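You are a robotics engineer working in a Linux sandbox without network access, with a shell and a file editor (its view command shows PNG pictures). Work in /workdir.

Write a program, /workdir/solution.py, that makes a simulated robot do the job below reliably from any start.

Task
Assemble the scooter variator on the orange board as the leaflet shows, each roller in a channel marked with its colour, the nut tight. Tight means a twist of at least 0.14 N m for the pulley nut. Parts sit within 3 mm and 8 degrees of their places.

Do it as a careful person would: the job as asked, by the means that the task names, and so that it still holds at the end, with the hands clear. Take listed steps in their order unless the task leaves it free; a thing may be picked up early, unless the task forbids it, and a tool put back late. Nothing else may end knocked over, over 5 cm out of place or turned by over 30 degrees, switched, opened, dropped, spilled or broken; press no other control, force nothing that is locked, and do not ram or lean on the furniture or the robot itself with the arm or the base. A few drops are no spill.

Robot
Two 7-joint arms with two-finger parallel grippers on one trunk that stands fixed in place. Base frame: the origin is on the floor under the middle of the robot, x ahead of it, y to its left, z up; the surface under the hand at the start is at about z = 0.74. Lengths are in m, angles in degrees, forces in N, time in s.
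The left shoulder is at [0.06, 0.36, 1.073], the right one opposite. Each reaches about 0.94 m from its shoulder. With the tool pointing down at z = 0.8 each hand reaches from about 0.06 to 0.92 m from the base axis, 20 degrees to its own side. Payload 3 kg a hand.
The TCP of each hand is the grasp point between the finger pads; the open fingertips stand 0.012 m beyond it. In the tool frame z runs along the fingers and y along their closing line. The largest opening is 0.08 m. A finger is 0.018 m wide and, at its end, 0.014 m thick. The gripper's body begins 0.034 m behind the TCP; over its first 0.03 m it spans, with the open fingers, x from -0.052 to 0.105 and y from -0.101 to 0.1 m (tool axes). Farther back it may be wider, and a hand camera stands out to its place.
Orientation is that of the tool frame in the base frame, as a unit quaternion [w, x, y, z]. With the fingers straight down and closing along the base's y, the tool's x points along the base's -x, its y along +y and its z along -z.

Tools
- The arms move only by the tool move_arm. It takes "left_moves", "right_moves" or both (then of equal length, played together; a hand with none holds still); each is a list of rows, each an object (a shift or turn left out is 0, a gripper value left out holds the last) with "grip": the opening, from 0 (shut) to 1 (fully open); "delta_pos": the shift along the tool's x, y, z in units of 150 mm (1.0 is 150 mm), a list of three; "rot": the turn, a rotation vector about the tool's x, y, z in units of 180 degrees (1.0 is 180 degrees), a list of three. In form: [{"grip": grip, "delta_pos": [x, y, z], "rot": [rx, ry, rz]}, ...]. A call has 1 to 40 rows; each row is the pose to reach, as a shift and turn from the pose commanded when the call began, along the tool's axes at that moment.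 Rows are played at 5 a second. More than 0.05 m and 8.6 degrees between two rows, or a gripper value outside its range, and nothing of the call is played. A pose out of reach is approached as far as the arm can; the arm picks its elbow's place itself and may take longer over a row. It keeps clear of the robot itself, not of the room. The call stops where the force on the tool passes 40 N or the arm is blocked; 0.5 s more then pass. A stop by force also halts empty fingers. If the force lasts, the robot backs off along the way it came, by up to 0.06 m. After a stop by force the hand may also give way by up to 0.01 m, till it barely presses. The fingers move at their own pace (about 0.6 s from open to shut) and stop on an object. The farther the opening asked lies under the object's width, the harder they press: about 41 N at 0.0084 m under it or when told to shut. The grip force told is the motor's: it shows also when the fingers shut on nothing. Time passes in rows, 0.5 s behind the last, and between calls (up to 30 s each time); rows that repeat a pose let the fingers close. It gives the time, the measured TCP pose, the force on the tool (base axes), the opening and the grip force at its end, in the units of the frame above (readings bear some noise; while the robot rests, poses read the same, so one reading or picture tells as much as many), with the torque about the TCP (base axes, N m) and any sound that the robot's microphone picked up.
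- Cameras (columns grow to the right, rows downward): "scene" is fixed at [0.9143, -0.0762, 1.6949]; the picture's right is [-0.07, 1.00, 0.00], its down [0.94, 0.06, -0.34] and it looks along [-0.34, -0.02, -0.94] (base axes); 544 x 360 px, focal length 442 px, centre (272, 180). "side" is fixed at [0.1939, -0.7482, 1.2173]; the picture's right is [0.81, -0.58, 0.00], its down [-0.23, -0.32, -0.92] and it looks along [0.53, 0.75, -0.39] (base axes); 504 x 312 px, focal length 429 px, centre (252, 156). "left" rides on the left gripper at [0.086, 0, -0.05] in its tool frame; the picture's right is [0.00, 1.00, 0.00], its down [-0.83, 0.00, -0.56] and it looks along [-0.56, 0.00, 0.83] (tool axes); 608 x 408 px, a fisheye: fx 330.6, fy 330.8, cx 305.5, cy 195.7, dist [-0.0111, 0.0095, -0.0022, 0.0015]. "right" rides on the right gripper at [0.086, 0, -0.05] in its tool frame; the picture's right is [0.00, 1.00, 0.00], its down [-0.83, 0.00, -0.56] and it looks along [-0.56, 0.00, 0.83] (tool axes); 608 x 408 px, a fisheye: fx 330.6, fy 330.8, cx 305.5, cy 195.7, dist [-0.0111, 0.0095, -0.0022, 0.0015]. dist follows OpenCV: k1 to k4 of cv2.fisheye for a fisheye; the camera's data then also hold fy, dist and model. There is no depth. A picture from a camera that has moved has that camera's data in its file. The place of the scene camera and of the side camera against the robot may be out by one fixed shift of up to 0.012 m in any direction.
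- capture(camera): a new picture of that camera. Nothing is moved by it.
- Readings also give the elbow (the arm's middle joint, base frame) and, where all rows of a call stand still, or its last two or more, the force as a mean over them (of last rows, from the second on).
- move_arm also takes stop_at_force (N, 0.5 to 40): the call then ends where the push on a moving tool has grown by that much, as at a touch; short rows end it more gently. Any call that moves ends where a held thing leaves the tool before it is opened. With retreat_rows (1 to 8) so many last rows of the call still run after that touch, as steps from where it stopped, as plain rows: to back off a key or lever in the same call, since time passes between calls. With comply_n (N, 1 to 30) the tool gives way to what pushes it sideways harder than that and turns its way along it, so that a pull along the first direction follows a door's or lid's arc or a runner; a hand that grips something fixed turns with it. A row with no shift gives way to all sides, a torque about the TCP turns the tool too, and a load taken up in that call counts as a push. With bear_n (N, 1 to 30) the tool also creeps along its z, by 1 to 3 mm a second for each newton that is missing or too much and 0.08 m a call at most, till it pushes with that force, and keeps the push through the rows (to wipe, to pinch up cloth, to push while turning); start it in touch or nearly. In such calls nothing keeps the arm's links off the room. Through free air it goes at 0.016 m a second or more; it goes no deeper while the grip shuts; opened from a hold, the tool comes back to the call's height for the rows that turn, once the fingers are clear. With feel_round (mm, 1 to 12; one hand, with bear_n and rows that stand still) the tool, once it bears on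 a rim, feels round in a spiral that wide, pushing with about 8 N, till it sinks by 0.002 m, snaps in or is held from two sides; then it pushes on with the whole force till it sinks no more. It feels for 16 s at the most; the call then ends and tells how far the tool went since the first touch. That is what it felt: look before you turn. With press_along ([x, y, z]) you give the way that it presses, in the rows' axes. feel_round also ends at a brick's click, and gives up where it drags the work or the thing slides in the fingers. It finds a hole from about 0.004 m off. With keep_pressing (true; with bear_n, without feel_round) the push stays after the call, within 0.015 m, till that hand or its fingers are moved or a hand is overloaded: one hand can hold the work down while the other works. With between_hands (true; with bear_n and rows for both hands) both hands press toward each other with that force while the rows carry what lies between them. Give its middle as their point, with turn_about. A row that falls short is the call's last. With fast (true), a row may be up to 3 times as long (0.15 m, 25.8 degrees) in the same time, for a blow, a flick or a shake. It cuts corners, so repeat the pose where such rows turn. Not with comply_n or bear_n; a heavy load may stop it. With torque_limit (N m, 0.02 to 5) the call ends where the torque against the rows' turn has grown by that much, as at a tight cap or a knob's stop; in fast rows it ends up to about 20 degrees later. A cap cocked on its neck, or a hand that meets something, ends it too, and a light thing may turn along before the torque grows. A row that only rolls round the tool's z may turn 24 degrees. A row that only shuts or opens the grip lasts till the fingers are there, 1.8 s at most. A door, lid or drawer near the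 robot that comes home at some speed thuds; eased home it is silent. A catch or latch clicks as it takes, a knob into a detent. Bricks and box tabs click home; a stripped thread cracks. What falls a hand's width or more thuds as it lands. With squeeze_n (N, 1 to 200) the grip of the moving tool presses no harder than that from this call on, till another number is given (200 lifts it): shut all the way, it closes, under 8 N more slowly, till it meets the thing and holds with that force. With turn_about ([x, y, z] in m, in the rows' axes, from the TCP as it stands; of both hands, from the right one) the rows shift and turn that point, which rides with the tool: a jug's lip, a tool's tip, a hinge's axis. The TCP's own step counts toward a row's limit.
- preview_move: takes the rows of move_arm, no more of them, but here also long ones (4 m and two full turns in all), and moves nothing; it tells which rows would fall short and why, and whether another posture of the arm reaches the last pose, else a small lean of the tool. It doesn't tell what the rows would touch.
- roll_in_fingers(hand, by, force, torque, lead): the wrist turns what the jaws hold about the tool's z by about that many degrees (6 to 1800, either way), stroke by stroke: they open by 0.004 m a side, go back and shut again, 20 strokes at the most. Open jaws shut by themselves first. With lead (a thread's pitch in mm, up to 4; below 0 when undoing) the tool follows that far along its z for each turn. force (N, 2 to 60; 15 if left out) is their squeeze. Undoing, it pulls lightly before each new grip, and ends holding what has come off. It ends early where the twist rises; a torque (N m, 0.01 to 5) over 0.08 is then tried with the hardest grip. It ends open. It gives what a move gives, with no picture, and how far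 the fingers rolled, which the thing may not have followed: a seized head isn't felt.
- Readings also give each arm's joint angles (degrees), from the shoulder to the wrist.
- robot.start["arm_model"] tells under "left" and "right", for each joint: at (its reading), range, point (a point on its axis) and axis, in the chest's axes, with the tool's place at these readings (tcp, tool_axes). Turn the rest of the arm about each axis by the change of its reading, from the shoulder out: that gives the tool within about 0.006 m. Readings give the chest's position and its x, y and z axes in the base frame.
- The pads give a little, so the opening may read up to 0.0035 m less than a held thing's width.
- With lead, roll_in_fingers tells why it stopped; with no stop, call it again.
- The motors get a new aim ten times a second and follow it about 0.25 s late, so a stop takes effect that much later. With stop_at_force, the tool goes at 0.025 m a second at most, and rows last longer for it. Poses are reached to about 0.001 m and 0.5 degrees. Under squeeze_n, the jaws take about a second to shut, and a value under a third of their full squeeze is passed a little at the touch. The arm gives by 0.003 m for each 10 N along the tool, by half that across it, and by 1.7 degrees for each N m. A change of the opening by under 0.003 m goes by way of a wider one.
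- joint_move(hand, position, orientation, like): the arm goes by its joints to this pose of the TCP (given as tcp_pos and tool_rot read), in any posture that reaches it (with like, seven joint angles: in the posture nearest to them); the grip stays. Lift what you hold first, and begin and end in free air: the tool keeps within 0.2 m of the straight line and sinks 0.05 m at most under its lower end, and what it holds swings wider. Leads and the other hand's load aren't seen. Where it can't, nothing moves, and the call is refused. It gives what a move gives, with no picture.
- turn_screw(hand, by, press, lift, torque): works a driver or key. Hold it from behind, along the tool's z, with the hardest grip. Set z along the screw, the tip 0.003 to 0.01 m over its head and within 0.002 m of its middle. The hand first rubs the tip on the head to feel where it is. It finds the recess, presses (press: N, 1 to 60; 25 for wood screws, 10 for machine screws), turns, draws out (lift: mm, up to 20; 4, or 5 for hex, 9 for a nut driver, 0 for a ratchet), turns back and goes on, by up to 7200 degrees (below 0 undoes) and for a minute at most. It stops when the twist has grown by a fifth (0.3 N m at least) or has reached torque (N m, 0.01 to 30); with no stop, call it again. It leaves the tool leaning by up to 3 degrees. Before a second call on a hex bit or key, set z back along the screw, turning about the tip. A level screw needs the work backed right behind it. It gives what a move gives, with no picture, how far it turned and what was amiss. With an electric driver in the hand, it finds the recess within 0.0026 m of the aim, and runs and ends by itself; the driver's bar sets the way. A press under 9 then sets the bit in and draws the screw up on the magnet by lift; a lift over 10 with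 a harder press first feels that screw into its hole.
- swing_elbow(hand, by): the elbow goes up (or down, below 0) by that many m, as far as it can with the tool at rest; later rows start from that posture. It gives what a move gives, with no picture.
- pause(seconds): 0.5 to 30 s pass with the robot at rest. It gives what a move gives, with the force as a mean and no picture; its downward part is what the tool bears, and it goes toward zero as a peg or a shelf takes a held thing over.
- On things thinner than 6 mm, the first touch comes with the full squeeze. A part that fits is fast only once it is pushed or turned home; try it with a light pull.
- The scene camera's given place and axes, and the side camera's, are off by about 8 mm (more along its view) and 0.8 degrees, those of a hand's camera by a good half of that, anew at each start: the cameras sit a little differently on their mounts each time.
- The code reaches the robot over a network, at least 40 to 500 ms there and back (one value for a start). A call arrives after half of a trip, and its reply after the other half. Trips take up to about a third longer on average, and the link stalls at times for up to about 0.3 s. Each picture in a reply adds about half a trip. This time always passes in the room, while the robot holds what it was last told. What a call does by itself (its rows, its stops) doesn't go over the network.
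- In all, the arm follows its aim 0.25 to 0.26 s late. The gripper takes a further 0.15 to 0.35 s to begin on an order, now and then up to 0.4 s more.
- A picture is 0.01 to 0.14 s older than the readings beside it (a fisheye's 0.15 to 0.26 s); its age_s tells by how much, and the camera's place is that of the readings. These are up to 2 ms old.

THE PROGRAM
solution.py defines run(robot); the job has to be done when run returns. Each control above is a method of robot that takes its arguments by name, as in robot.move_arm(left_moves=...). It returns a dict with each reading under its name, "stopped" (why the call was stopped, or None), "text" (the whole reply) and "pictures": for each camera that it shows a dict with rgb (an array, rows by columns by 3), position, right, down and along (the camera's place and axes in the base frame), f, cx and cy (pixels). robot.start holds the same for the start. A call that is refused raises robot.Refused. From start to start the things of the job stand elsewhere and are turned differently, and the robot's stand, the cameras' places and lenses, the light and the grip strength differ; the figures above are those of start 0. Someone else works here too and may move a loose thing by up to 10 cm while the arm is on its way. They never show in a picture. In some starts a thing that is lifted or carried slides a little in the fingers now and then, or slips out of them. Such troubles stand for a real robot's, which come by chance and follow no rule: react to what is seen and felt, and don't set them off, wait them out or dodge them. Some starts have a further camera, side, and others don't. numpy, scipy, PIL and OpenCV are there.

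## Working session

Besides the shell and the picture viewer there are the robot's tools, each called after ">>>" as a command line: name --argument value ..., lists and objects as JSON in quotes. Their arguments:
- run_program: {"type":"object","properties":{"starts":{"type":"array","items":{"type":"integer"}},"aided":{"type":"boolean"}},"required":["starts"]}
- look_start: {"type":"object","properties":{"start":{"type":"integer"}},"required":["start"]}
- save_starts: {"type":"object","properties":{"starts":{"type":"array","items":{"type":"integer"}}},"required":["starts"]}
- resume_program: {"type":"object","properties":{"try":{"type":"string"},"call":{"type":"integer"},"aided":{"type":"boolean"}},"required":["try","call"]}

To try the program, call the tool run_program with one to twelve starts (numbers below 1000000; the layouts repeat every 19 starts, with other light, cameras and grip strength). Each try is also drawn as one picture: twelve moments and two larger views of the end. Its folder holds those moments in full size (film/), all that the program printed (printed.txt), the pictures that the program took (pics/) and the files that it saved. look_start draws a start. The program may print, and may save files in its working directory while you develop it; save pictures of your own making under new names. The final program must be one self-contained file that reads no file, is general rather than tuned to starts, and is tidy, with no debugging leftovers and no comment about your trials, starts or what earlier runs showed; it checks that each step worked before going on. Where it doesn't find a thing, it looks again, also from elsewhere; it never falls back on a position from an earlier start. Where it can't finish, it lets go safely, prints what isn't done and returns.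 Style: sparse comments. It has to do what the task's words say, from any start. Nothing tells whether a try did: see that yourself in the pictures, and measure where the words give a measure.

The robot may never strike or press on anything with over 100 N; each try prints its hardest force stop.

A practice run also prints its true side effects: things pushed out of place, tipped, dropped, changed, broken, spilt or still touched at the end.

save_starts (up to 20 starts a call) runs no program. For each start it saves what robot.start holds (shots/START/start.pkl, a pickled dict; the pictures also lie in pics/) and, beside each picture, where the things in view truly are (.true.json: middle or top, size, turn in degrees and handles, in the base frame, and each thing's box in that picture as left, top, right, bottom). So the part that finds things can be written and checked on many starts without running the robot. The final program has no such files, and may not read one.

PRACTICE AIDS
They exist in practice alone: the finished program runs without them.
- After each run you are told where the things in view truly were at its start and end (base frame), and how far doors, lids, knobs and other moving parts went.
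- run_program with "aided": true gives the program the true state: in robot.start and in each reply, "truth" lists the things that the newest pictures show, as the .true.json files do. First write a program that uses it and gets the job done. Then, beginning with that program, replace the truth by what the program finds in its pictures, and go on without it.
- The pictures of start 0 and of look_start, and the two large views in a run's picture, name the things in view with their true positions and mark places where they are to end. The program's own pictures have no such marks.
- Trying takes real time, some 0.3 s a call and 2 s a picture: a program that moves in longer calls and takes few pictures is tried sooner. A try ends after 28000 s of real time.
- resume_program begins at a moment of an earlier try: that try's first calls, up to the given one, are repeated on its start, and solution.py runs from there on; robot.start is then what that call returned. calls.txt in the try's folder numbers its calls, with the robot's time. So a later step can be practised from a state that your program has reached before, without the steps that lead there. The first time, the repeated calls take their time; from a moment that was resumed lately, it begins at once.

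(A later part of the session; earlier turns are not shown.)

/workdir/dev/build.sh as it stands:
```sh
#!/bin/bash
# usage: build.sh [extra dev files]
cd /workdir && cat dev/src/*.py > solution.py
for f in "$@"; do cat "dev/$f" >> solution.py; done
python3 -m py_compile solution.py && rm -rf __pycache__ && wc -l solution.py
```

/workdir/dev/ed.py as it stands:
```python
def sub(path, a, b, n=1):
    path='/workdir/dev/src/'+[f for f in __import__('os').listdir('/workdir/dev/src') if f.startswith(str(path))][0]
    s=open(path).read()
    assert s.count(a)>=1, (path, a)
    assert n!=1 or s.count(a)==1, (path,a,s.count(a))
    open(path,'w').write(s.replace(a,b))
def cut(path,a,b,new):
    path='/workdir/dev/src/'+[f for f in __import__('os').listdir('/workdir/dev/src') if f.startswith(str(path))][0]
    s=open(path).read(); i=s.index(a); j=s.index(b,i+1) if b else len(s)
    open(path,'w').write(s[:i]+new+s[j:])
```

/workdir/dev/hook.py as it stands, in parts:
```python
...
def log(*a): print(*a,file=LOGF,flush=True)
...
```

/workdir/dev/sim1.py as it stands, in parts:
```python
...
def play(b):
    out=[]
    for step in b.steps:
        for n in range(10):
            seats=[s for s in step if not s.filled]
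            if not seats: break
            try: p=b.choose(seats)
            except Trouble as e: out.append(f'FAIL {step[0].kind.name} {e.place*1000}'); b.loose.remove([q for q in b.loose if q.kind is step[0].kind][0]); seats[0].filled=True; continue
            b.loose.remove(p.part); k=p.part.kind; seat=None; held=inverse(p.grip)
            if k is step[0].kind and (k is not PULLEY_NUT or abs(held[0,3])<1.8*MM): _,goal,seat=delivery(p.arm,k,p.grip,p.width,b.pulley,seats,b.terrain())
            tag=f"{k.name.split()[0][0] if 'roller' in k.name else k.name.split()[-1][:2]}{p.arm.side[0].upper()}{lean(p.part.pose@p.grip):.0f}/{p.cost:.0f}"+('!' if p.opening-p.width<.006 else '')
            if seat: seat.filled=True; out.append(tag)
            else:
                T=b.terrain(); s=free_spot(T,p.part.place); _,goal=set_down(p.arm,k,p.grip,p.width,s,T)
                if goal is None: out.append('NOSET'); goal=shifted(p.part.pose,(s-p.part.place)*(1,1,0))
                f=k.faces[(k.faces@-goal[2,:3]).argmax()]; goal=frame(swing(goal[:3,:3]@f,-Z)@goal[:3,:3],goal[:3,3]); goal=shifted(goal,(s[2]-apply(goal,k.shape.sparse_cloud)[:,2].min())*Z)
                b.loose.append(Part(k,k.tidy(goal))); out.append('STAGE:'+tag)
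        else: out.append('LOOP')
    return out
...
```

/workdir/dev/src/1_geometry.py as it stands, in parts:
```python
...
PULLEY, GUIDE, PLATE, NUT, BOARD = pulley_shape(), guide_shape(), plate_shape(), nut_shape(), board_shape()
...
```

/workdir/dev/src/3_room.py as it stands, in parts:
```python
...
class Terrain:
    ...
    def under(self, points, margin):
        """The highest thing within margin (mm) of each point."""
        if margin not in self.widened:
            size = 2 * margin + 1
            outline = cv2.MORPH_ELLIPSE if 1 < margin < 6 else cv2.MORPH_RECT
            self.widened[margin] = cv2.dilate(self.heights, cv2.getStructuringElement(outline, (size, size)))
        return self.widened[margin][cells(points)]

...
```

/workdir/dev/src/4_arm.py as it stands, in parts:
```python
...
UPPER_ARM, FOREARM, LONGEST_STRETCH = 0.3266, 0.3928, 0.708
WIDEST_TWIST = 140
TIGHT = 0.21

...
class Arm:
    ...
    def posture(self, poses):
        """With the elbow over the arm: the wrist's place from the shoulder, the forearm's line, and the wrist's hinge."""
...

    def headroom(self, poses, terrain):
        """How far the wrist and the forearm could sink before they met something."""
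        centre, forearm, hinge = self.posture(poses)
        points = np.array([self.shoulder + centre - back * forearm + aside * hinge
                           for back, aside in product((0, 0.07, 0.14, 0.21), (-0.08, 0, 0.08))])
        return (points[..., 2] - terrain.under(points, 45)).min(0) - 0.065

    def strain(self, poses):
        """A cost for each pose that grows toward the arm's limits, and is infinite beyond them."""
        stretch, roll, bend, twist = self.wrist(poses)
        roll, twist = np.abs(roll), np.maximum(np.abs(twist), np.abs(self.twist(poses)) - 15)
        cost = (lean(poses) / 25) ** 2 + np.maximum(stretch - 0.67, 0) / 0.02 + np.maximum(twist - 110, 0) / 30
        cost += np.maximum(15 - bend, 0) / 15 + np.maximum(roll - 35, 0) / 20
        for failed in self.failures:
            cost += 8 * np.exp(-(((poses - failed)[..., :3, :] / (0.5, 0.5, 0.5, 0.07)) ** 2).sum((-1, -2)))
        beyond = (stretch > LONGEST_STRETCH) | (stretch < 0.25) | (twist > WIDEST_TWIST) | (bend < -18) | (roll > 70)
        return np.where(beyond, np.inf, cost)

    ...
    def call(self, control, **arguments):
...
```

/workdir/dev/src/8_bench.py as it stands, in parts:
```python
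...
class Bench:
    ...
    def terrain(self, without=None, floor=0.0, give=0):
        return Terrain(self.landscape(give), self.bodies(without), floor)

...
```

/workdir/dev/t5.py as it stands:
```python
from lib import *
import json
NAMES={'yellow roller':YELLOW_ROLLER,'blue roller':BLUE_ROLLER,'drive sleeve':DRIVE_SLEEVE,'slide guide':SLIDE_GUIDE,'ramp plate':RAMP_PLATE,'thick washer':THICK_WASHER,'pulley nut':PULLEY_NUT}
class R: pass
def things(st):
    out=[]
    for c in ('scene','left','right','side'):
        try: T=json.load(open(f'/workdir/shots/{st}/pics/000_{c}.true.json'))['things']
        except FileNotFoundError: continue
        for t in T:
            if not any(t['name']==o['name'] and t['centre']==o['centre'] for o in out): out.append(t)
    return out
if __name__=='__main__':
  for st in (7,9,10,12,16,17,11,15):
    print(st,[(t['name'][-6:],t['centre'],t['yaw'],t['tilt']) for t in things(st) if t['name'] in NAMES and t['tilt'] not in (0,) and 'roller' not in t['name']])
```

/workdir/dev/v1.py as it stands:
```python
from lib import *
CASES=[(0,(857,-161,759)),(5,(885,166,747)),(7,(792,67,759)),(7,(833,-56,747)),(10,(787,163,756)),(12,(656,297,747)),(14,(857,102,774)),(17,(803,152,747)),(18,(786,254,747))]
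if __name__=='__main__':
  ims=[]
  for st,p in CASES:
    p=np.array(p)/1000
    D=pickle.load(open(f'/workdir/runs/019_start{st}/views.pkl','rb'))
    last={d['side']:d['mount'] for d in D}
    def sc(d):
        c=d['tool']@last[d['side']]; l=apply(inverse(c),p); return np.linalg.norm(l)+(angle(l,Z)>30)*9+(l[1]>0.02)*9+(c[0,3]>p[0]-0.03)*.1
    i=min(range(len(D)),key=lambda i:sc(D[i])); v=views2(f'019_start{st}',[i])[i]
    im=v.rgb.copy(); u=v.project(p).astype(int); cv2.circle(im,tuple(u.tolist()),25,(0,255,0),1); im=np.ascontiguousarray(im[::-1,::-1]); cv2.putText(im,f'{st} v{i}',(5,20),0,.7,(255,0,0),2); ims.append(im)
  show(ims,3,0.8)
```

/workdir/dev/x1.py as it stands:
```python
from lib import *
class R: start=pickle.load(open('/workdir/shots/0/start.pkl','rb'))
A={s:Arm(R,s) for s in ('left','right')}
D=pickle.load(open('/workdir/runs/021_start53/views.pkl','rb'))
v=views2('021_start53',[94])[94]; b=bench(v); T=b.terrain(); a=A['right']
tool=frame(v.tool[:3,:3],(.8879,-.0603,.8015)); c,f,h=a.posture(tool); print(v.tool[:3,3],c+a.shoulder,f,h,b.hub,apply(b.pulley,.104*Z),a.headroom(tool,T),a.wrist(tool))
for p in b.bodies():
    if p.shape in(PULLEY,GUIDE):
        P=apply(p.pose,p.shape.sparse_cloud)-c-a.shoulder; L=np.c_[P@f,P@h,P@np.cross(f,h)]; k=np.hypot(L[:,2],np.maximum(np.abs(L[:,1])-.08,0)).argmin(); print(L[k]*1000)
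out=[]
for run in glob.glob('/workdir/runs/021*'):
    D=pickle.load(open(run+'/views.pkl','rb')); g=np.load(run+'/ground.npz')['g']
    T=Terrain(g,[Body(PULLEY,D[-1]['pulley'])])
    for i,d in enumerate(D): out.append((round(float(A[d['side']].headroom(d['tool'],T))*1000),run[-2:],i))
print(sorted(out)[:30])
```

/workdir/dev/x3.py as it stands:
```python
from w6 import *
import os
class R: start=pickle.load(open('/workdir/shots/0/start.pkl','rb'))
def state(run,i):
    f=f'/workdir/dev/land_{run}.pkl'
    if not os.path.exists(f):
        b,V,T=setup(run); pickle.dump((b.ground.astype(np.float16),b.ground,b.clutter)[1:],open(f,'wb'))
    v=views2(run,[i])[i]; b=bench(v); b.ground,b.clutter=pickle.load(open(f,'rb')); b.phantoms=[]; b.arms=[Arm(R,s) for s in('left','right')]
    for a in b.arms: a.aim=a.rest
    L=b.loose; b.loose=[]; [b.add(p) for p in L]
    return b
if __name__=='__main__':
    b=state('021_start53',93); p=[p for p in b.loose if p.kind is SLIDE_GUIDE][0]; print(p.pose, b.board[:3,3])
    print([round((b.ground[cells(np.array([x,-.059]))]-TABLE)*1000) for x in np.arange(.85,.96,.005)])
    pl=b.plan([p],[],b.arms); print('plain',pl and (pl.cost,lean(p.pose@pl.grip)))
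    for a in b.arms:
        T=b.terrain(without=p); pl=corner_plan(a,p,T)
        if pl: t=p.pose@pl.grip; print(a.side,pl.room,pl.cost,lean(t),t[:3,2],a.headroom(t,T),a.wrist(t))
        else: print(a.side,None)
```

```bash
cd /workdir/dev; python3 - <<'E'
from ed import *
cut(4,'    def headroom','    def strain','''    def headroom(self, poses, terrain):
        """How far the wrist and the forearm, which bulges toward the other arm, could sink before they met something."""
        centre, forearm, hinge = self.posture(poses)
        points = np.array([self.shoulder + centre - back * forearm - self.sign * aside * hinge for back, aside in FOREARM_AXIS])
        return (points[..., 2] - terrain.under(points, 35)).min(0) - 0.055

''')
sub(4,'WIDEST_TWIST = 140\n','FOREARM_AXIS = ((0, -0.02), (0, 0.05), (0, 0.1), (0.06, 0.09), (0.12, 0.07), (0.18, 0.02), (0.24, 0))\nWIDEST_TWIST = 140\n')
E
./build.sh hook.py; python3 x1.py; time python3 x3.py
```

```text
2171 solution.py
[ 0.88 -0.06  0.81] [ 0.7  -0.13  0.91] [ 0.76  0.27 -0.6 ] [-0.61  0.63 -0.48] [ 0.59 -0.08  0.83] [ 0.59 -0.08  0.85] -0.03608615496084206 (np.float64(0.702967763762994), np.float64(-36.687375019681134), np.float64(16.314816052252286), np.float64(86.71554452235671))
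[ 26.39 105.42 -24.69]
[ -0.83 137.19  -7.34]
[-62.36 163.24 -60.11]
[252.29  11.91   0.34]
[(-40, '53', 129), (-38, '53', 109), (-38, '53', 119), (-36, '53', 104), (-35, '53', 99), (-34, '53', 94), (-34, '53', 124), (-33, '53', 114), (37, '53', 30), (78, '53', 93), (78, '53', 98), (78, '53', 108), (78, '53', 113), (78, '53', 128), (79, '53', 118), (80, '53', 103), (81, '53', 123), (81, '54', 71), (85, '54', 41), (89, '53', 35), (92, '53', 43), (107, '40', 124), (108, '49', 79), (110, '53', 31), (111, '40', 121), (111, '46', 73), (113, '54', 79), (114, '49', 41), (114, '53', 34), (115, '54', 36)]
[[-0.07  1.    0.02  0.88]
 [ 1.    0.07  0.02 -0.06]
 [ 0.02  0.02 -1.    0.75]
 [ 0.    0.    0.    1.  ]] [ 0.73 -0.05  0.75]
[12, 12, 12, 12, 0, 0, 0, 0, 0, 0, 0, 0, 6, 14, 23, 32, 40, 49, 58, 66, 75, 83]
plain None
left None
right 0.011867262281618808 -12.00724390642224 34.0568679375973 [ 0.51  0.22 -0.83] 0.001476577504852243 (np.float64(0.7079637618438408), np.float64(5.388459091698647), np.float64(18.96138808721694), np.float64(132.87400898339843))
real	0m39.901s
user	0m36.534s
sys	0m0.647s
```

```bash
cd /workdir/dev; sed -i 's/b.loose.remove(\[q for q in b.loose if q.kind is step\[0\].kind\]\[0\]); //' sim1.py; (python3 v8.py > o1.txt 2>&1 &) ; timeout 560 python3 sim1.py 11 16 13 14 9 15; cat o1.txt
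```

```text
11 yL0/1 yL0/1 STAGE:yL0/0 yL0/1 bL0/1 bL0/1 STAGE:bL0/0 bL0/1 slL0/2 guL0/2 guL20/6 STAGE:guR10/1 guL0/0 plR10/2 waL0/1 STAGE:nuL10/1 nuL0/0 19s
16 yL0/1 yL0/1 yL10/2 bL0/1 bL0/1 bL10/2 slL30/13 guL0/0 guL0/0 STAGE:guL0/2 guR0/0 plR10/1 waR0/1 nuR0/0 13s
13 yL0/1 yL0/2 yR0/2 bL0/1 bL0/2 bL20/4 slR10/3 guL0/1 guL10/2 STAGE:guR0/0 guR20/6 plL10/1 waR10/1 nuR0/2 14s
14 yL0/1 yL0/1 STAGE:yL10/0 yL0/2 bL0/1 bL0/1 bL20/3 slL20/5 guL0/0 guL20/4 STAGE:guL0/-13 guL10/1 plR0/0 waR0/1 nuL0/0 25s
9 yL0/1 yL30/3 STAGE:yL20/2 yR0/1 bL0/1 bL0/1 bL10/2 slL30/13 guL0/0 guL0/0 guL20/4 plR0/0 waR0/1 nuR0/0 13s
15 yL0/1 yL0/1 yL20/2 bL0/1 bL0/1 bL0/1 slR0/2 guL10/0 guL20/2 STAGE:guR34/-12 guL0/0 plR0/0 waR0/1 nuR0/0 16s
1713
0 (857, -161, 759) plain False
   give 0 room 5.7 cost -7.1 off [-6.   -0.   12.54] slant 14 lean 15 z [ 0.15  0.2  -0.97] roll -0.25 cam -45 str 0.706 6s
5 (885, 166, 747) plain False
   give 0 room -19.7 cost 41.0 off [-6. -0. 13.] slant 11 lean 53 z [ 0.62  0.5  -0.6 ] roll -0.09 cam 28 str 0.708 5s
   give 8 room -12.2 cost 26.2 off [-6.  0. 13.] slant 12 lean 53 z [ 0.62  0.49 -0.61] roll -0.11 cam 26 str 0.708 7s
   give 16 room -4.6 cost 11.7 off [ 6.  0. 13.] slant 13 lean 21 z [ 0.35 -0.1  -0.93] roll 0.13 cam 142 str 0.707 7s
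   give 24 room 1.2 cost -0.4 off [ 6.  0. 13.] slant 12 lean 21 z [ 0.34 -0.11 -0.93] roll 0.12 cam 142 str 0.707 7s
7 (792, 67, 759) plain False
   give 0 room 3.1 cost -1.0 off [-2.68  0.   13.  ] slant 41 lean 17 z [-0.05 -0.29 -0.96] roll -0.14 cam -129 str 0.697 12s
   give 8 room 3.1 cost -1.0 off [-2.68  0.   13.  ] slant 41 lean 17 z [-0.05 -0.29 -0.96] roll -0.14 cam -129 str 0.697 10s
   give 16 room 3.1 cost -1.0 off [-2.68  0.   13.  ] slant 41 lean 17 z [-0.05 -0.29 -0.96] roll -0.14 cam -129 str 0.697 10s
   give 24 room 3.1 cost -1.0 off [-2.68  0.   13.  ] slant 41 lean 17 z [-0.05 -0.29 -0.96] roll -0.14 cam -129 str 0.697 7s
7 (833, -56, 747) plain False
   give 0 room 10.4 cost -13.9 off [ 0.03 -0.    8.04] slant 7 lean 15 z [ 0.26  0.   -0.97] roll 0.00 cam -180 str 0.707 8s
```

```bash
cd /workdir; for s in 41 42 44 46 47 49 54; do grep -h "roll lead" runs/021_start$s/log.txt | cut -c1-220; echo; done; cat dev/o1.txt | tail -22
```

```text
  #620 roll lead=1.50 rolled=720.0 z=862.5 gap=0.03 None
  #622 roll lead=1.50 rolled=720.0 z=859.0 gap=0.03 None
  #624 roll lead=1.50 rolled=720.0 z=856.0 gap=0.03 None
  #626 roll lead=0.20 rolled=2.0 z=856.2 gap=0.03 the twist at the wrist rose to the torque asked for

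  #628 roll lead=1.50 rolled=720.0 z=860.1 gap=0.0297 None
  #630 roll lead=1.50 rolled=720.0 z=858.5 gap=0.0296 None
  #632 roll lead=1.40 rolled=720.0 z=856.2 gap=0.0296 None
  #635 roll lead=0.20 rolled=2.0 z=855.2 gap=0.0296 the twist at the wrist rose to the torque asked for

  #532 roll lead=1.50 rolled=720.0 z=861.8 gap=0.0296 None
  #534 roll lead=1.50 rolled=720.0 z=858.5 gap=0.0295 None
  #537 roll lead=1.50 rolled=720.0 z=854.7 gap=0.0296 None
  #539 roll lead=0.20 rolled=2.0 z=855.5 gap=0.0296 the twist at the wrist rose to the torque asked for

  #635 roll lead=1.50 rolled=720.0 z=864.0 gap=0.0295 None
  #637 roll lead=1.50 rolled=720.0 z=862.2 gap=0.0295 None
  #639 roll lead=1.50 rolled=720.0 z=857.9 gap=0.0295 None
  #641 roll lead=1.50 rolled=183.0 z=857.9 gap=0.0295 the twist at the wrist rose to the torque asked for

  #558 roll lead=1.50 rolled=720.0 z=859.9 gap=0.0294 None
  #560 roll lead=1.50 rolled=720.0 z=857.3 gap=0.0294 None
  #563 roll lead=1.50 rolled=720.0 z=854.1 gap=0.0294 None
  #567 roll lead=0.37 rolled=2.0 z=853.6 gap=0.0294 the twist at the wrist rose to the torque asked for

  #528 roll lead=1.50 rolled=720.0 z=862.0 gap=0.0297 None
  #531 roll lead=1.50 rolled=720.0 z=857.6 gap=0.0297 None
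  #533 roll lead=1.50 rolled=720.0 z=856.2 gap=0.0297 None
  #537 roll lead=0.20 rolled=2.0 z=855.3 gap=0.0297 the twist at the wrist rose to the torque asked for

  #521 roll lead=1.50 rolled=720.0 z=856.5 gap=0.0296 None
  #530 roll lead=1.50 rolled=720.0 z=854.1 gap=0.0296 None
  #535 roll lead=1.50 rolled=720.0 z=850.4 gap=0.0296 None
  #537 roll lead=0.20 rolled=2.0 z=849.0 gap=0.0296 the twist at the wrist rose to the torque asked for

1713
0 (857, -161, 759) plain False
   give 0 room 5.7 cost -7.1 off [-6.   -0.   12.54] slant 14 lean 15 z [ 0.15  0.2  -0.97] roll -0.25 cam -45 str 0.706 6s
5 (885, 166, 747) plain False
   give 0 room -19.7 cost 41.0 off [-6. -0. 13.] slant 11 lean 53 z [ 0.62  0.5  -0.6 ] roll -0.09 cam 28 str 0.708 5s
   give 8 room -12.2 cost 26.2 off [-6.  0. 13.] slant 12 lean 53 z [ 0.62  0.49 -0.61] roll -0.11 cam 26 str 0.708 7s
   give 16 room -4.6 cost 11.7 off [ 6.  0. 13.] slant 13 lean 21 z [ 0.35 -0.1  -0.93] roll 0.13 cam 142 str 0.707 7s
   give 24 room 1.2 cost -0.4 off [ 6.  0. 13.] slant 12 lean 21 z [ 0.34 -0.11 -0.93] roll 0.12 cam 142 str 0.707 7s
7 (792, 67, 759) plain False
   give 0 room 3.1 cost -1.0 off [-2.68  0.   13.  ] slant 41 lean 17 z [-0.05 -0.29 -0.96] roll -0.14 cam -129 str 0.697 12s
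   give 8 room 3.1 cost -1.0 off [-2.68  0.   13.  ] slant 41 lean 17 z [-0.05 -0.29 -0.96] roll -0.14 cam -129 str 0.697 10s
   give 16 room 3.1 cost -1.0 off [-2.68  0.   13.  ] slant 41 lean 17 z [-0.05 -0.29 -0.96] roll -0.14 cam -129 str 0.697 10s
   give 24 room 3.1 cost -1.0 off [-2.68  0.   13.  ] slant 41 lean 17 z [-0.05 -0.29 -0.96] roll -0.14 cam -129 str 0.697 7s
7 (833, -56, 747) plain False
   give 0 room 10.4 cost -13.9 off [ 0.03 -0.    8.04] slant 7 lean 15 z [ 0.26  0.   -0.97] roll 0.00 cam -180 str 0.707 8s
10 (787, 163, 756) plain False
   give 0 room 9.0 cost -15.0 off [-0.  0.  4.] slant 2 lean 28 z [ 0.47  0.01 -0.88] roll 0.02 cam 4 str 0.604 10s
12 (656, 297, 747) plain False
   give 0 room 11.7 cost -13.0 off [-4.15  0.    7.5 ] slant 13 lean 13 z [ 0.04  0.22 -0.97] roll -0.01 cam 77 str 0.527 4s
```

```bash
cd /workdir/dev; cat > nuttest.py <<'E'

_roll=Arm.roll
def roll(s,deg,lead):
    r=_roll(s,deg,lead)
    def show(tag): log('   NUT',tag,s.robot.last.get('fingers rolled'),s.robot.last['stopped'],s.robot.last.get(s.side+'_moment'),[l for l in s.robot.last['text'].split('\n') if 'ound' in l or 'twist' in l or 'crack' in l],[t for t in (SPY[0].truth or []) if 'nut' in t['name']])
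    show('call')
    if r[1]:
        for by,tq in ((360,0.21),(-60,0.14),(360,0.21),(360,0.28)):
            s.call('roll_in_fingers',hand=s.side,by=by,lead=0.2*np.sign(by),force=20,torque=tq); show(f'by {by} tq {tq}')
        s.aim=s.pose
    return r
Arm.roll=roll
E
cat build.sh; ./build.sh hook.py nuttest.py
```

```text
#!/bin/bash
# usage: build.sh [extra dev files]
cd /workdir && cat dev/src/*.py > solution.py
for f in "$@"; do cat "dev/$f" >> solution.py; done
python3 -m py_compile solution.py && rm -rf __pycache__ && wc -l solution.py
2183 solution.py
```

>>> run_program --starts '[57,62,64,67,69,70,71,72,74,75]' --aided true

```text
start 57: the program ran to its end; ended at 1802 s after 750 calls; force stops 0; side effects: none; picture: runs/022_start57/film.png
truly, at the start (base frame, m): variator pulley middle [0.751, -0.102, 0.804], turned -102.0 degrees; yellow roller middle [0.66, 0.14, 0.763], turned 180.0 degrees; blue roller middle [0.73, 0.14, 0.763], turned 180.0 degrees; yellow roller middle [0.66, 0.082, 0.763], turned 180.0 degrees; blue roller middle [0.73, 0.082, 0.763], turned 180.0 degrees; yellow roller middle [0.66, 0.024, 0.763], turned 180.0 degrees; blue roller middle [0.73, 0.024, 0.763], turned 180.0 degrees; slide guide middle [0.613, -0.044, 0.759], turned 159.0 degrees; slide guide middle [0.857, -0.161, 0.759], turned 127.0 degrees; slide guide middle [0.602, 0.034, 0.759], turned -131.0 degrees; drive sleeve middle [0.672, -0.388, 0.774], turned -177.0 degrees; ramp plate middle [0.472, -0.131, 0.746], turned -161.0 degrees; thick washer middle [0.645, -0.295, 0.762], turned -90.0 degrees; pulley nut middle [0.783, -0.367, 0.757], turned 146.0 degrees; orange job board middle [0.73, -0.105, 0.753], turned -90.0 degrees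; orange t-shirt middle [0.858, 0.297, 0.784]
truly, at the end (base frame, m): variator pulley middle [0.751, -0.102, 0.804], turned -102.0 degrees; yellow roller middle [0.727, -0.081, 0.814], turned 139.0 degrees; blue roller middle [0.721, -0.112, 0.813], turned 18.0 degrees; yellow roller middle [0.78, -0.092, 0.814], turned 18.0 degrees; blue roller middle [0.758, -0.071, 0.814], turned 78.0 degrees; yellow roller middle [0.745, -0.133, 0.814], turned 78.0 degrees; blue roller middle [0.774, -0.122, 0.814], turned 139.0 degrees; slide guide middle [0.785, -0.063, 0.831], turned 48.0 degrees; slide guide middle [0.701, -0.091, 0.831], turned 168.0 degrees; slide guide middle [0.767, -0.151, 0.831], turned -72.0 degrees; drive sleeve middle [0.751, -0.102, 0.803], turned -98.0 degrees; ramp plate middle [0.75, -0.102, 0.832], turned 138.0 degrees; thick washer middle [0.751, -0.102, 0.84], turned 2.0 degrees; pulley nut middle [0.751, -0.102, 0.847], turned -152.0 degrees; folded orange t-shirt middle [0.534, 0.641, 0.769], turned -89.0 degrees; folded orange t-shirt middle [0.551, 0.646, 0.749], turned -91.0 degrees
the variator is assembled and the nut is tight

start 62: the program ran to its end; ended at 1539 s after 613 calls; force stops 0; side effects: none; picture: runs/022_start62/film.png
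truly, at the start (base frame, m): variator pulley middle [0.561, -0.102, 0.799], turned 60.0 degrees; yellow roller middle [0.66, 0.14, 0.763], turned -180.0 degrees; blue roller middle [0.731, 0.14, 0.763], turned -180.0 degrees; yellow roller middle [0.661, 0.082, 0.763], turned -180.0 degrees; blue roller middle [0.731, 0.082, 0.763], turned -180.0 degrees; yellow roller middle [0.661, 0.024, 0.763], turned -180.0 degrees; blue roller middle [0.731, 0.024, 0.763], turned -180.0 degrees; slide guide middle [0.885, 0.166, 0.747], turned -136.0 degrees; slide guide middle [0.751, 0.177, 0.759], turned -99.0 degrees; slide guide middle [0.804, -0.066, 0.759], turned -117.0 degrees; drive sleeve middle [0.819, -0.106, 0.774], turned -43.0 degrees; ramp plate middle [0.776, -0.28, 0.767], turned -90.0 degrees; thick washer middle [0.645, -0.295, 0.762], turned -90.0 degrees; pulley nut middle [0.788, -0.38, 0.757], turned -56.0 degrees; orange t-shirt middle [0.858, 0.298, 0.784]; orange job board middle [0.73, -0.105, 0.753], turned -90.0 degrees
truly, at the end (base frame, m): variator pulley middle [0.551, -0.201, 0.798], turned 30.0 degrees; yellow roller middle [0.522, -0.185, 0.805], turned 138.0 degrees; blue roller middle [0.576, -0.216, 0.81], turned -21.0 degrees; yellow roller middle [0.576, -0.185, 0.81], turned 20.0 degrees; blue roller middle [0.523, -0.216, 0.805], turned -131.0 degrees; yellow roller middle [0.551, -0.231, 0.808], turned -47.0 degrees; blue roller middle [0.55, -0.169, 0.808], turned -83.0 degrees; slide guide middle [0.885, 0.166, 0.747], turned -136.0 degrees; slide guide middle [0.499, -0.201, 0.822], turned -180.0 degrees; slide guide middle [0.574, -0.246, 0.828], turned -59.0 degrees; drive sleeve middle [0.551, -0.201, 0.798], turned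 32.0 degrees; ramp plate middle [0.776, -0.28, 0.767], turned -90.0 degrees; thick washer middle [0.645, -0.295, 0.762], turned -90.0 degrees; pulley nut middle [0.788, -0.38, 0.757], turned -56.0 degrees; folded orange t-shirt middle [0.533, 0.641, 0.769], turned -89.0 degrees; folded orange t-shirt middle [0.55, 0.646, 0.749], turned -91.0 degrees
the blue roller slipped out of the fingers; trying again
the slide guide lies where there is no room to grip it; trying again
the slide guide lies where there is no room to grip it; trying again
the slide guide lies where there is no room to grip it; trying again
the slide guide lies where there is no room to grip it; trying again
the slide guide lies where there is no room to grip it; trying again
the slide guide lies where there is no room to grip it; trying again
the slide guide lies where there is no room to grip it; trying again
the slide guide lies where there is no room to grip it; trying again
not finished (DEV CAP); not fitted: {'slide guide': 1, 'ramp plate': 1, 'washer': 1, 'nut': 1}

start 64: the program ran to its end; ended at 1593 s after 621 calls; force stops 0; side effects: none; picture: runs/022_start64/film.png
truly, at the start (base frame, m): variator pulley middle [0.702, 0.034, 0.804], turned -88.0 degrees; yellow roller middle [0.61, 0.29, 0.763], turned -180.0 degrees; blue roller middle [0.68, 0.29, 0.763], turned 180.0 degrees; yellow roller middle [0.61, 0.232, 0.763], turned 180.0 degrees; blue roller middle [0.68, 0.232, 0.763], turned 180.0 degrees; yellow roller middle [0.61, 0.174, 0.763], turned 180.0 degrees; blue roller middle [0.68, 0.174, 0.763], turned 180.0 degrees; slide guide middle [0.792, 0.067, 0.759], turned 2.0 degrees; slide guide middle [0.833, -0.056, 0.747], turned -97.0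 degrees; slide guide middle [0.625, 0.139, 0.759], turned -1.0 degrees; drive sleeve middle [0.763, 0.171, 0.774], turned -44.0 degrees; ramp plate middle [0.424, -0.23, 0.746], turned -156.0 degrees; thick washer middle [0.595, -0.145, 0.762], turned -90.0 degrees; pulley nut middle [0.681, -0.237, 0.757], turned -168.0 degrees; orange job board middle [0.68, 0.045, 0.753], turned -90.0 degrees; variator leaflet middle [0.948, 0.046, 0.873], turned -90.0 degrees
truly, at the end (base frame, m): variator pulley middle [0.702, 0.034, 0.804], turned -88.0 degrees; yellow roller middle [0.728, 0.051, 0.814], turned 32.0 degrees; blue roller middle [0.729, 0.02, 0.813], turned -28.0 degrees; yellow roller middle [0.703, 0.002, 0.813], turned 92.0 degrees; blue roller middle [0.701, 0.065, 0.814], turned 92.0 degrees; yellow roller middle [0.675, 0.048, 0.814], turned 153.0 degrees; blue roller middle [0.675, 0.017, 0.814], turned 33.0 degrees; slide guide middle [0.65, 0.032, 0.831], turned -178.0 degrees; slide guide middle [0.726, 0.079, 0.831], turned 62.0 degrees; slide guide middle [0.729, -0.01, 0.831], turned -58.0 degrees; drive sleeve middle [0.702, 0.034, 0.803], turned -57.0 degrees; ramp plate middle [0.702, 0.034, 0.832], turned -89.0 degrees; thick washer middle [0.702, 0.034, 0.84], turned -68.0 degrees; pulley nut middle [0.702, 0.034, 0.847], turned -77.0 degrees; spark plug carton middle [0.565, -0.48, 0.751], turned -90.0 degrees; green flat box left front ear middle [0.401, -0.589, 0.741], turned to -0.0 degrees (shut 90.0, open 0.0)
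truly, parts that move: green flat box left front ear turns from 90 (shut) to 0 (open) degrees: -0 at the start, -0 to -0 on the way, -0 at the end
the fingers met something beside the slide guide; trying again
the slide guide slipped out of the fingers; trying again
the washer slipped out of the fingers; trying again
the variator is assembled and the nut is tight

start 67: the program ran to its end; ended at 1894 s after 809 calls; force stops 0; side effects: none; picture: runs/022_start67/film.png
truly, at the start (base frame, m): variator pulley middle [0.63, 0.095, 0.804], turned -90.0 degrees; yellow roller middle [0.56, 0.34, 0.763], turned 180.0 degrees; blue roller middle [0.63, 0.34, 0.763], turned 180.0 degrees; yellow roller middle [0.56, 0.282, 0.763], turned 180.0 degrees; blue roller middle [0.63, 0.282, 0.763], turned 180.0 degrees; yellow roller middle [0.56, 0.224, 0.763], turned 180.0 degrees; blue roller middle [0.63, 0.224, 0.763], turned 180.0 degrees; slide guide middle [0.606, 0.438, 0.747], turned 76.0 degrees; slide guide middle [0.76, 0.258, 0.759], turned -5.0 degrees; slide guide middle [0.753, 0.102, 0.759], turned -23.0 degrees; drive sleeve middle [0.787, 0.163, 0.756], turned -89.0 degrees; ramp plate middle [0.675, -0.08, 0.767], turned -90.0 degrees; thick washer middle [0.545, -0.095, 0.762], turned -90.0 degrees; pulley nut middle [0.442, 0.126, 0.745], turned 131.0 degrees; orange job board middle [0.63, 0.095, 0.753], turned -90.0 degrees
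truly, at the end (base frame, m): variator pulley middle [0.63, 0.095, 0.804], turned -90.0 degrees; yellow roller middle [0.656, 0.11, 0.813], turned 30.0 degrees; blue roller middle [0.629, 0.125, 0.814], turned 90.0 degrees; yellow roller middle [0.603, 0.11, 0.814], turned 151.0 degrees; blue roller middle [0.658, 0.079, 0.813], turned 150.0 degrees; yellow roller middle [0.629, 0.063, 0.814], turned 90.0 degrees; blue roller middle [0.603, 0.079, 0.814], turned 30.0 degrees; slide guide middle [0.578, 0.095, 0.831], turned -180.0 degrees; slide guide middle [0.655, 0.05, 0.831], turned -60.0 degrees; slide guide middle [0.655, 0.139, 0.831], turned 60.0 degrees; drive sleeve middle [0.63, 0.095, 0.803], turned 110.0 degrees; ramp plate middle [0.63, 0.095, 0.832], turned -90.0 degrees; thick washer middle [0.63, 0.094, 0.84], turned 34.0 degrees; pulley nut middle [0.63, 0.095, 0.847], turned 98.0 degrees; spark plug carton middle [0.515, -0.43, 0.751], turned -90.0 degrees; green flat box left side middle [0.458, -0.539, 0.741], turned to 0.0 degrees (shut 90.0, open 0.0)
truly, parts that move: green flat box left side turns from 90 (shut) to 0 (open) degrees: 0 at the start, 0 to 0 on the way, 0 at the end
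the yellow roller isn't where it was; trying again
the variator is assembled and the nut is tight

start 69: the program ran to its end; ended at 1285 s after 494 calls; force stops 0; side effects: none; picture: runs/022_start69/film.png
truly, at the start (base frame, m): variator pulley middle [0.689, -0.09, 0.804], turned -167.0 degrees; yellow roller middle [0.61, 0.24, 0.763], turned 0.0 degrees; blue roller middle [0.68, 0.24, 0.763], turned 0.0 degrees; yellow roller middle [0.61, 0.182, 0.763], turned 0.0 degrees; blue roller middle [0.68, 0.182, 0.763], turned 0.0 degrees; yellow roller middle [0.61, 0.124, 0.763], turned 0.0 degrees; blue roller middle [0.68, 0.124, 0.763], turned 0.0 degrees; slide guide middle [0.56, 0.239, 0.759], turned 178.0 degrees; slide guide middle [0.656, 0.297, 0.747], turned 114.0 degrees; slide guide middle [0.644, -0.201, 0.759], turned 74.0 degrees; drive sleeve middle [0.523, -0.31, 0.762], turned 91.0 degrees; ramp plate middle [0.738, -0.276, 0.758], turned 177.0 degrees; thick washer middle [0.595, -0.195, 0.762], turned -90.0 degrees; pulley nut middle [0.578, -0.007, 0.757], turned 109.0 degrees; orange job board middle [0.68, -0.005, 0.753], turned -90.0 degrees; spark plug carton middle [0.565, -0.53, 0.751], turned -90.0 degrees
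truly, at the end (base frame, m): variator pulley middle [0.689, -0.09, 0.804], turned -167.0 degrees; yellow roller middle [0.659, -0.097, 0.813], turned -167.0 degrees; blue roller middle [0.667, -0.066, 0.814], turned -47.0 degrees; yellow roller middle [0.698, -0.06, 0.814], turned 73.0 degrees; blue roller middle [0.719, -0.083, 0.814], turned 13.0 degrees; yellow roller middle [0.71, -0.113, 0.814], turned -49.0 degrees; blue roller middle [0.679, -0.12, 0.814], turned 73.0 degrees; slide guide middle [0.678, -0.04, 0.832], turned 103.0 degrees; slide guide middle [0.651, -0.125, 0.831], turned -137.0 degrees; slide guide middle [0.738, -0.105, 0.831], turned -17.0 degrees; drive sleeve middle [0.689, -0.09, 0.803], turned 71.0 degrees; ramp plate middle [0.689, -0.09, 0.832], turned -168.0 degrees; thick washer middle [0.689, -0.09, 0.84], turned -53.0 degrees; pulley nut middle [0.689, -0.09, 0.847], turned 140.0 degrees; spark plug carton middle [0.565, -0.53, 0.751], turned -90.0 degrees; green flat box left front ear middle [0.401, -0.639, 0.741], turned to -0.0 degrees (shut 90.0, open 0.0)
truly, parts that move: green flat box left front ear turns from 90 (shut) to 0 (open) degrees: -0 at the start, -0 to -0 on the way, -0 at the end; green flat box left side turns from 90 (shut) to 0 (open) degrees: 0 at the start, 0 to 0 on the way, 0 at the end
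the variator is assembled and the nut is tight

start 70: the program ran to its end; ended at 1290 s after 607 calls; force stops 0; side effects: none; picture: runs/022_start70/film.png
truly, at the start (base frame, m): variator pulley middle [0.757, 0.022, 0.804], turned 170.0 degrees; yellow roller middle [0.61, 0.24, 0.763], turned -180.0 degrees; blue roller middle [0.68, 0.24, 0.763], turned -180.0 degrees; yellow roller middle [0.61, 0.182, 0.763], turned -180.0 degrees; blue roller middle [0.68, 0.182, 0.763], turned -180.0 degrees; yellow roller middle [0.61, 0.124, 0.763], turned -180.0 degrees; blue roller middle [0.68, 0.124, 0.763], turned -180.0 degrees; slide guide middle [0.646, 0.269, 0.759], turned 57.0 degrees; slide guide middle [0.726, 0.169, 0.759], turned -112.0 degrees; slide guide middle [0.621, -0.116, 0.759], turned 119.0 degrees; drive sleeve middle [0.591, -0.354, 0.762], turned 127.0 degrees; ramp plate middle [0.478, 0.001, 0.746], turned 176.0 degrees; thick washer middle [0.595, -0.195, 0.762], turned -90.0 degrees; pulley nut middle [0.574, -0.284, 0.757], turned -38.0 degrees; spark plug carton middle [0.565, -0.53, 0.751], turned -90.0 degrees; orange job board middle [0.68, -0.005, 0.753], turned -90.0 degrees
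truly, at the end (base frame, m): variator pulley middle [0.757, 0.022, 0.804], turned 169.0 degrees; yellow roller middle [0.727, 0.028, 0.813], turned 170.0 degrees; blue roller middle [0.736, -0.002, 0.814], turned 49.0 degrees; yellow roller middle [0.778, 0.046, 0.814], turned 50.0 degrees; blue roller middle [0.747, 0.051, 0.813], turned 108.0 degrees; yellow roller middle [0.767, -0.008, 0.814], turned 109.0 degrees; blue roller middle [0.787, 0.017, 0.814], turned -11.0 degrees; slide guide middle [0.766, 0.073, 0.831], turned 80.0 degrees; slide guide middle [0.708, 0.005, 0.831], turned -160.0 degrees; slide guide middle [0.796, -0.011, 0.831], turned -41.0 degrees; drive sleeve middle [0.757, 0.022, 0.803], turned 56.0 degrees; ramp plate middle [0.757, 0.022, 0.832], turned -70.0 degrees; thick washer middle [0.757, 0.022, 0.84], turned -161.0 degrees; pulley nut middle [0.757, 0.022, 0.847], turned -1.0 degrees; spark plug carton middle [0.565, -0.53, 0.751], turned -90.0 degrees; green flat box left front ear middle [0.401, -0.639, 0.741], turned to -0.0 degrees (shut 90.0, open 0.0)
truly, parts that move: green flat box left front ear turns from 90 (shut) to 0 (open) degrees: -0 at the start, -0 to -0 on the way, -0 at the end
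the variator is assembled and the nut is tight

start 71: the program ran to its end; ended at 1154 s after 527 calls; force stops 0; side effects: none; picture: runs/022_start71/film.png
truly, at the start (base frame, m): variator pulley middle [0.652, 0.049, 0.804], turned 18.0 degrees; yellow roller middle [0.66, 0.29, 0.763], turned -180.0 degrees; blue roller middle [0.73, 0.29, 0.763], turned -180.0 degrees; yellow roller middle [0.66, 0.232, 0.763], turned -180.0 degrees; blue roller middle [0.73, 0.232, 0.763], turned -180.0 degrees; yellow roller middle [0.66, 0.174, 0.763], turned -180.0 degrees; blue roller middle [0.73, 0.174, 0.763], turned -180.0 degrees; slide guide middle [0.56, 0.191, 0.747], turned 109.0 degrees; slide guide middle [0.654, 0.35, 0.747], turned -37.0 degrees; slide guide middle [0.815, 0.11, 0.759], turned -80.0 degrees; drive sleeve middle [0.857, 0.102, 0.774], turned -73.0 degrees; ramp plate middle [0.775, -0.13, 0.767], turned -90.0 degrees; thick washer middle [0.645, -0.145, 0.762], turned -90.0 degrees; pulley nut middle [0.494, -0.022, 0.745], turned -123.0 degrees; orange job board middle [0.73, 0.045, 0.753], turned -90.0 degrees
truly, at the end (base frame, m): variator pulley middle [0.652, 0.049, 0.804], turned 18.0 degrees; yellow roller middle [0.645, 0.02, 0.814], turned -102.0 degrees; blue roller middle [0.658, 0.079, 0.813], turned 78.0 degrees; yellow roller middle [0.628, 0.07, 0.814], turned 137.0 degrees; blue roller middle [0.674, 0.028, 0.813], turned -42.0 degrees; yellow roller middle [0.682, 0.059, 0.814], turned -162.0 degrees; blue roller middle [0.622, 0.04, 0.813], turned -162.0 degrees; slide guide middle [0.602, 0.06, 0.831], turned 168.0 degrees; slide guide middle [0.686, 0.087, 0.831], turned 48.0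 degrees; slide guide middle [0.667, 0.0, 0.831], turned -72.0 degrees; drive sleeve middle [0.652, 0.049, 0.803], turned -130.0 degrees; ramp plate middle [0.652, 0.05, 0.832], turned 18.0 degrees; thick washer middle [0.652, 0.049, 0.84], turned 17.0 degrees; pulley nut middle [0.652, 0.049, 0.847], turned -92.0 degrees; green flat box left front ear middle [0.451, -0.589, 0.741], turned to -0.0 degrees (shut 90.0, open 0.0); spark plug carton middle [0.615, -0.48, 0.751], turned -90.0 degrees
truly, parts that move: green flat box left front ear turns from 90 (shut) to 0 (open) degrees: -0 at the start, -0 to -0 on the way, -0 at the end
the variator is assembled and the nut is tight

start 72: the program ran to its end; ended at 1425 s after 560 calls; force stops 0; side effects: none; picture: runs/022_start72/film.png
truly, at the start (base frame, m): variator pulley middle [0.591, -0.081, 0.802], turned 147.0 degrees; yellow roller middle [0.66, 0.19, 0.763], turned 180.0 degrees; blue roller middle [0.73, 0.19, 0.763], turned 180.0 degrees; yellow roller middle [0.66, 0.132, 0.763], turned 180.0 degrees; blue roller middle [0.73, 0.132, 0.763], turned 180.0 degrees; yellow roller middle [0.66, 0.074, 0.763], turned 180.0 degrees; blue roller middle [0.73, 0.074, 0.763], turned 180.0 degrees; slide guide middle [0.769, 0.083, 0.759], turned 173.0 degrees; slide guide middle [0.882, -0.059, 0.747], turned 94.0 degrees; slide guide middle [0.842, 0.122, 0.759], turned -16.0 degrees; drive sleeve middle [0.552, -0.305, 0.762], turned 2.0 degrees; ramp plate middle [0.77, -0.353, 0.757], turned 110.0 degrees; thick washer middle [0.645, -0.245, 0.762], turned -90.0 degrees; pulley nut middle [0.717, -0.184, 0.757], turned -152.0 degrees; orange job board middle [0.73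, -0.055, 0.753], turned -90.0 degrees; orange t-shirt middle [0.858, 0.347, 0.784]
truly, at the end (base frame, m): variator pulley middle [0.582, -0.083, 0.801], turned 154.0 degrees; yellow roller middle [0.605, -0.065, 0.813], turned 21.0 degrees; blue roller middle [0.607, -0.097, 0.813], turned 125.0 degrees; yellow roller middle [0.552, -0.069, 0.807], turned 125.0 degrees; blue roller middle [0.554, -0.1, 0.807], turned -112.0 degrees; yellow roller middle [0.582, -0.114, 0.81], turned -57.0 degrees; blue roller middle [0.578, -0.052, 0.81], turned 62.0 degrees; slide guide middle [0.6, -0.036, 0.831], turned 64.0 degrees; slide guide middle [0.606, -0.125, 0.832], turned -56.0 degrees; slide guide middle [0.527, -0.086, 0.822], turned -176.0 degrees; drive sleeve middle [0.581, -0.083, 0.8], turned 41.0 degrees; ramp plate middle [0.578, -0.083, 0.829], turned 34.0 degrees; thick washer middle [0.577, -0.083, 0.837], turned -2.0 degrees; pulley nut middle [0.576, -0.083, 0.843], turned 44.0 degrees; spark plug carton middle [0.615, -0.58, 0.751], turned -90.0 degrees; folded orange t-shirt middle [0.534, 0.691, 0.769], turned -89.0 degrees
truly, parts that move: green flat box left front ear turns from 90 (shut) to 0 (open) degrees: -0 at the start, -0 to -0 on the way, -0 at the end
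the right arm was stopped: stopped in row 1 (right hand): the arm was blocked (forearm on something outside); the commanded pose is now the measured one; trying again
the right arm was stopped: out of reach; trying again
the variator is assembled and the nut is tight

start 74: the program ran to its end; ended at 1917 s after 815 calls; force stops 0; side effects: none; picture: runs/022_start74/film.png
truly, at the start (base frame, m): variator pulley middle [0.452, -0.103, 0.799], turned -128.0 degrees; yellow roller middle [0.561, 0.14, 0.763], turned -180.0 degrees; blue roller middle [0.631, 0.14, 0.763], turned -180.0 degrees; yellow roller middle [0.561, 0.082, 0.763], turned 180.0 degrees; blue roller middle [0.631, 0.082, 0.763], turned -180.0 degrees; yellow roller middle [0.561, 0.024, 0.763], turned -180.0 degrees; blue roller middle [0.631, 0.024, 0.763], turned 180.0 degrees; slide guide middle [0.601, 0.202, 0.747], turned -112.0 degrees; slide guide middle [0.803, 0.152, 0.747], turned -144.0 degrees; slide guide middle [0.558, 0.176, 0.759], turned -42.0 degrees; drive sleeve middle [0.609, -0.023, 0.774], turned 176.0 degrees; ramp plate middle [0.658, -0.164, 0.758], turned -131.0 degrees; thick washer middle [0.545, -0.295, 0.762], turned -90.0 degrees; pulley nut middle [0.663, -0.405, 0.751], turned -144.0 degrees; orange job board middle [0.63, -0.105, 0.753], turned -90.0 degrees; orange t-shirt middle [0.758, 0.297, 0.784]
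truly, at the end (base frame, m): variator pulley middle [0.451, -0.103, 0.798], turned -128.0 degrees; yellow roller middle [0.431, -0.127, 0.806], turned -104.0 degrees; blue roller middle [0.419, -0.099, 0.805], turned 166.0 degrees; yellow roller middle [0.48, -0.108, 0.81], turned -1.0 degrees; blue roller middle [0.469, -0.079, 0.809], turned 37.0 degrees; yellow roller middle [0.439, -0.075, 0.807], turned 87.0 degrees; blue roller middle [0.461, -0.131, 0.809], turned -50.0 degrees; slide guide middle [0.496, -0.084, 0.83], turned 22.0 degrees; slide guide middle [0.408, -0.071, 0.822], turned 142.0 degrees; slide guide middle [0.442, -0.154, 0.825], turned -98.0 degrees; drive sleeve middle [0.451, -0.103, 0.798], turned 148.0 degrees; ramp plate middle [0.449, -0.103, 0.826], turned -128.0 degrees; thick washer middle [0.448, -0.103, 0.834], turned -38.0 degrees; pulley nut middle [0.448, -0.103, 0.841], turned -59.0 degrees; folded orange t-shirt middle [0.434, 0.641, 0.769], turned -89.0 degrees; spark plug carton middle [0.515, -0.63, 0.751], turned -90.0 degrees
the slide guide isn't where it was; trying again
the variator is assembled and the nut is tight

start 75: the program ran to its end; ended at 1326 s after 536 calls; force stops 0; side effects: none; picture: runs/022_start75/film.png
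truly, at the start (base frame, m): variator pulley middle [0.704, 0.011, 0.804], turned -81.0 degrees; yellow roller middle [0.56, 0.24, 0.763], turned -180.0 degrees; blue roller middle [0.63, 0.24, 0.763], turned -180.0 degrees; yellow roller middle [0.56, 0.182, 0.763], turned -180.0 degrees; blue roller middle [0.63, 0.182, 0.763], turned -180.0 degrees; yellow roller middle [0.56, 0.124, 0.763], turned -180.0 degrees; blue roller middle [0.63, 0.124, 0.763], turned -180.0 degrees; slide guide middle [0.601, 0.315, 0.747], turned 1.0 degrees; slide guide middle [0.786, 0.254, 0.747], turned 72.0 degrees; slide guide middle [0.584, -0.174, 0.759], turned 27.0 degrees; drive sleeve middle [0.478, -0.099, 0.762], turned 103.0 degrees; ramp plate middle [0.675, -0.18, 0.767], turned -90.0 degrees; thick washer middle [0.545, -0.195, 0.762], turned -90.0 degrees; pulley nut middle [0.36, -0.31, 0.745], turned 158.0 degrees; orange job board middle [0.63, -0.005, 0.753], turned -90.0 degrees; orange t-shirt middle [0.758, 0.397, 0.784]
truly, at the end (base frame, m): variator pulley middle [0.704, 0.011, 0.804], turned -81.0 degrees; yellow roller middle [0.728, 0.03, 0.814], turned 40.0 degrees; blue roller middle [0.733, -0.001, 0.814], turned 159.0 degrees; yellow roller middle [0.708, -0.019, 0.813], turned -81.0 degrees; blue roller middle [0.698, 0.041, 0.813], turned 100.0 degrees; yellow roller middle [0.674, 0.022, 0.814], turned -21.0 degrees; blue roller middle [0.679, -0.009, 0.814], turned 39.0 degrees; slide guide middle [0.736, -0.029, 0.831], turned -51.0 degrees; slide guide middle [0.721, 0.059, 0.831], turned 69.0 degrees; slide guide middle [0.653, 0.003, 0.831], turned -171.0 degrees; drive sleeve middle [0.703, 0.011, 0.803], turned 117.0 degrees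; ramp plate middle [0.703, 0.012, 0.832], turned 39.0 degrees; thick washer middle [0.704, 0.011, 0.84], turned -47.0 degrees; pulley nut middle [0.704, 0.011, 0.847], turned -131.0 degrees; spark plug carton middle [0.515, -0.53, 0.751], turned -90.0 degrees; brake pad carton middle [0.585, -0.53, 0.751], turned -90.0 degrees
the variator is assembled and the nut is tight
```

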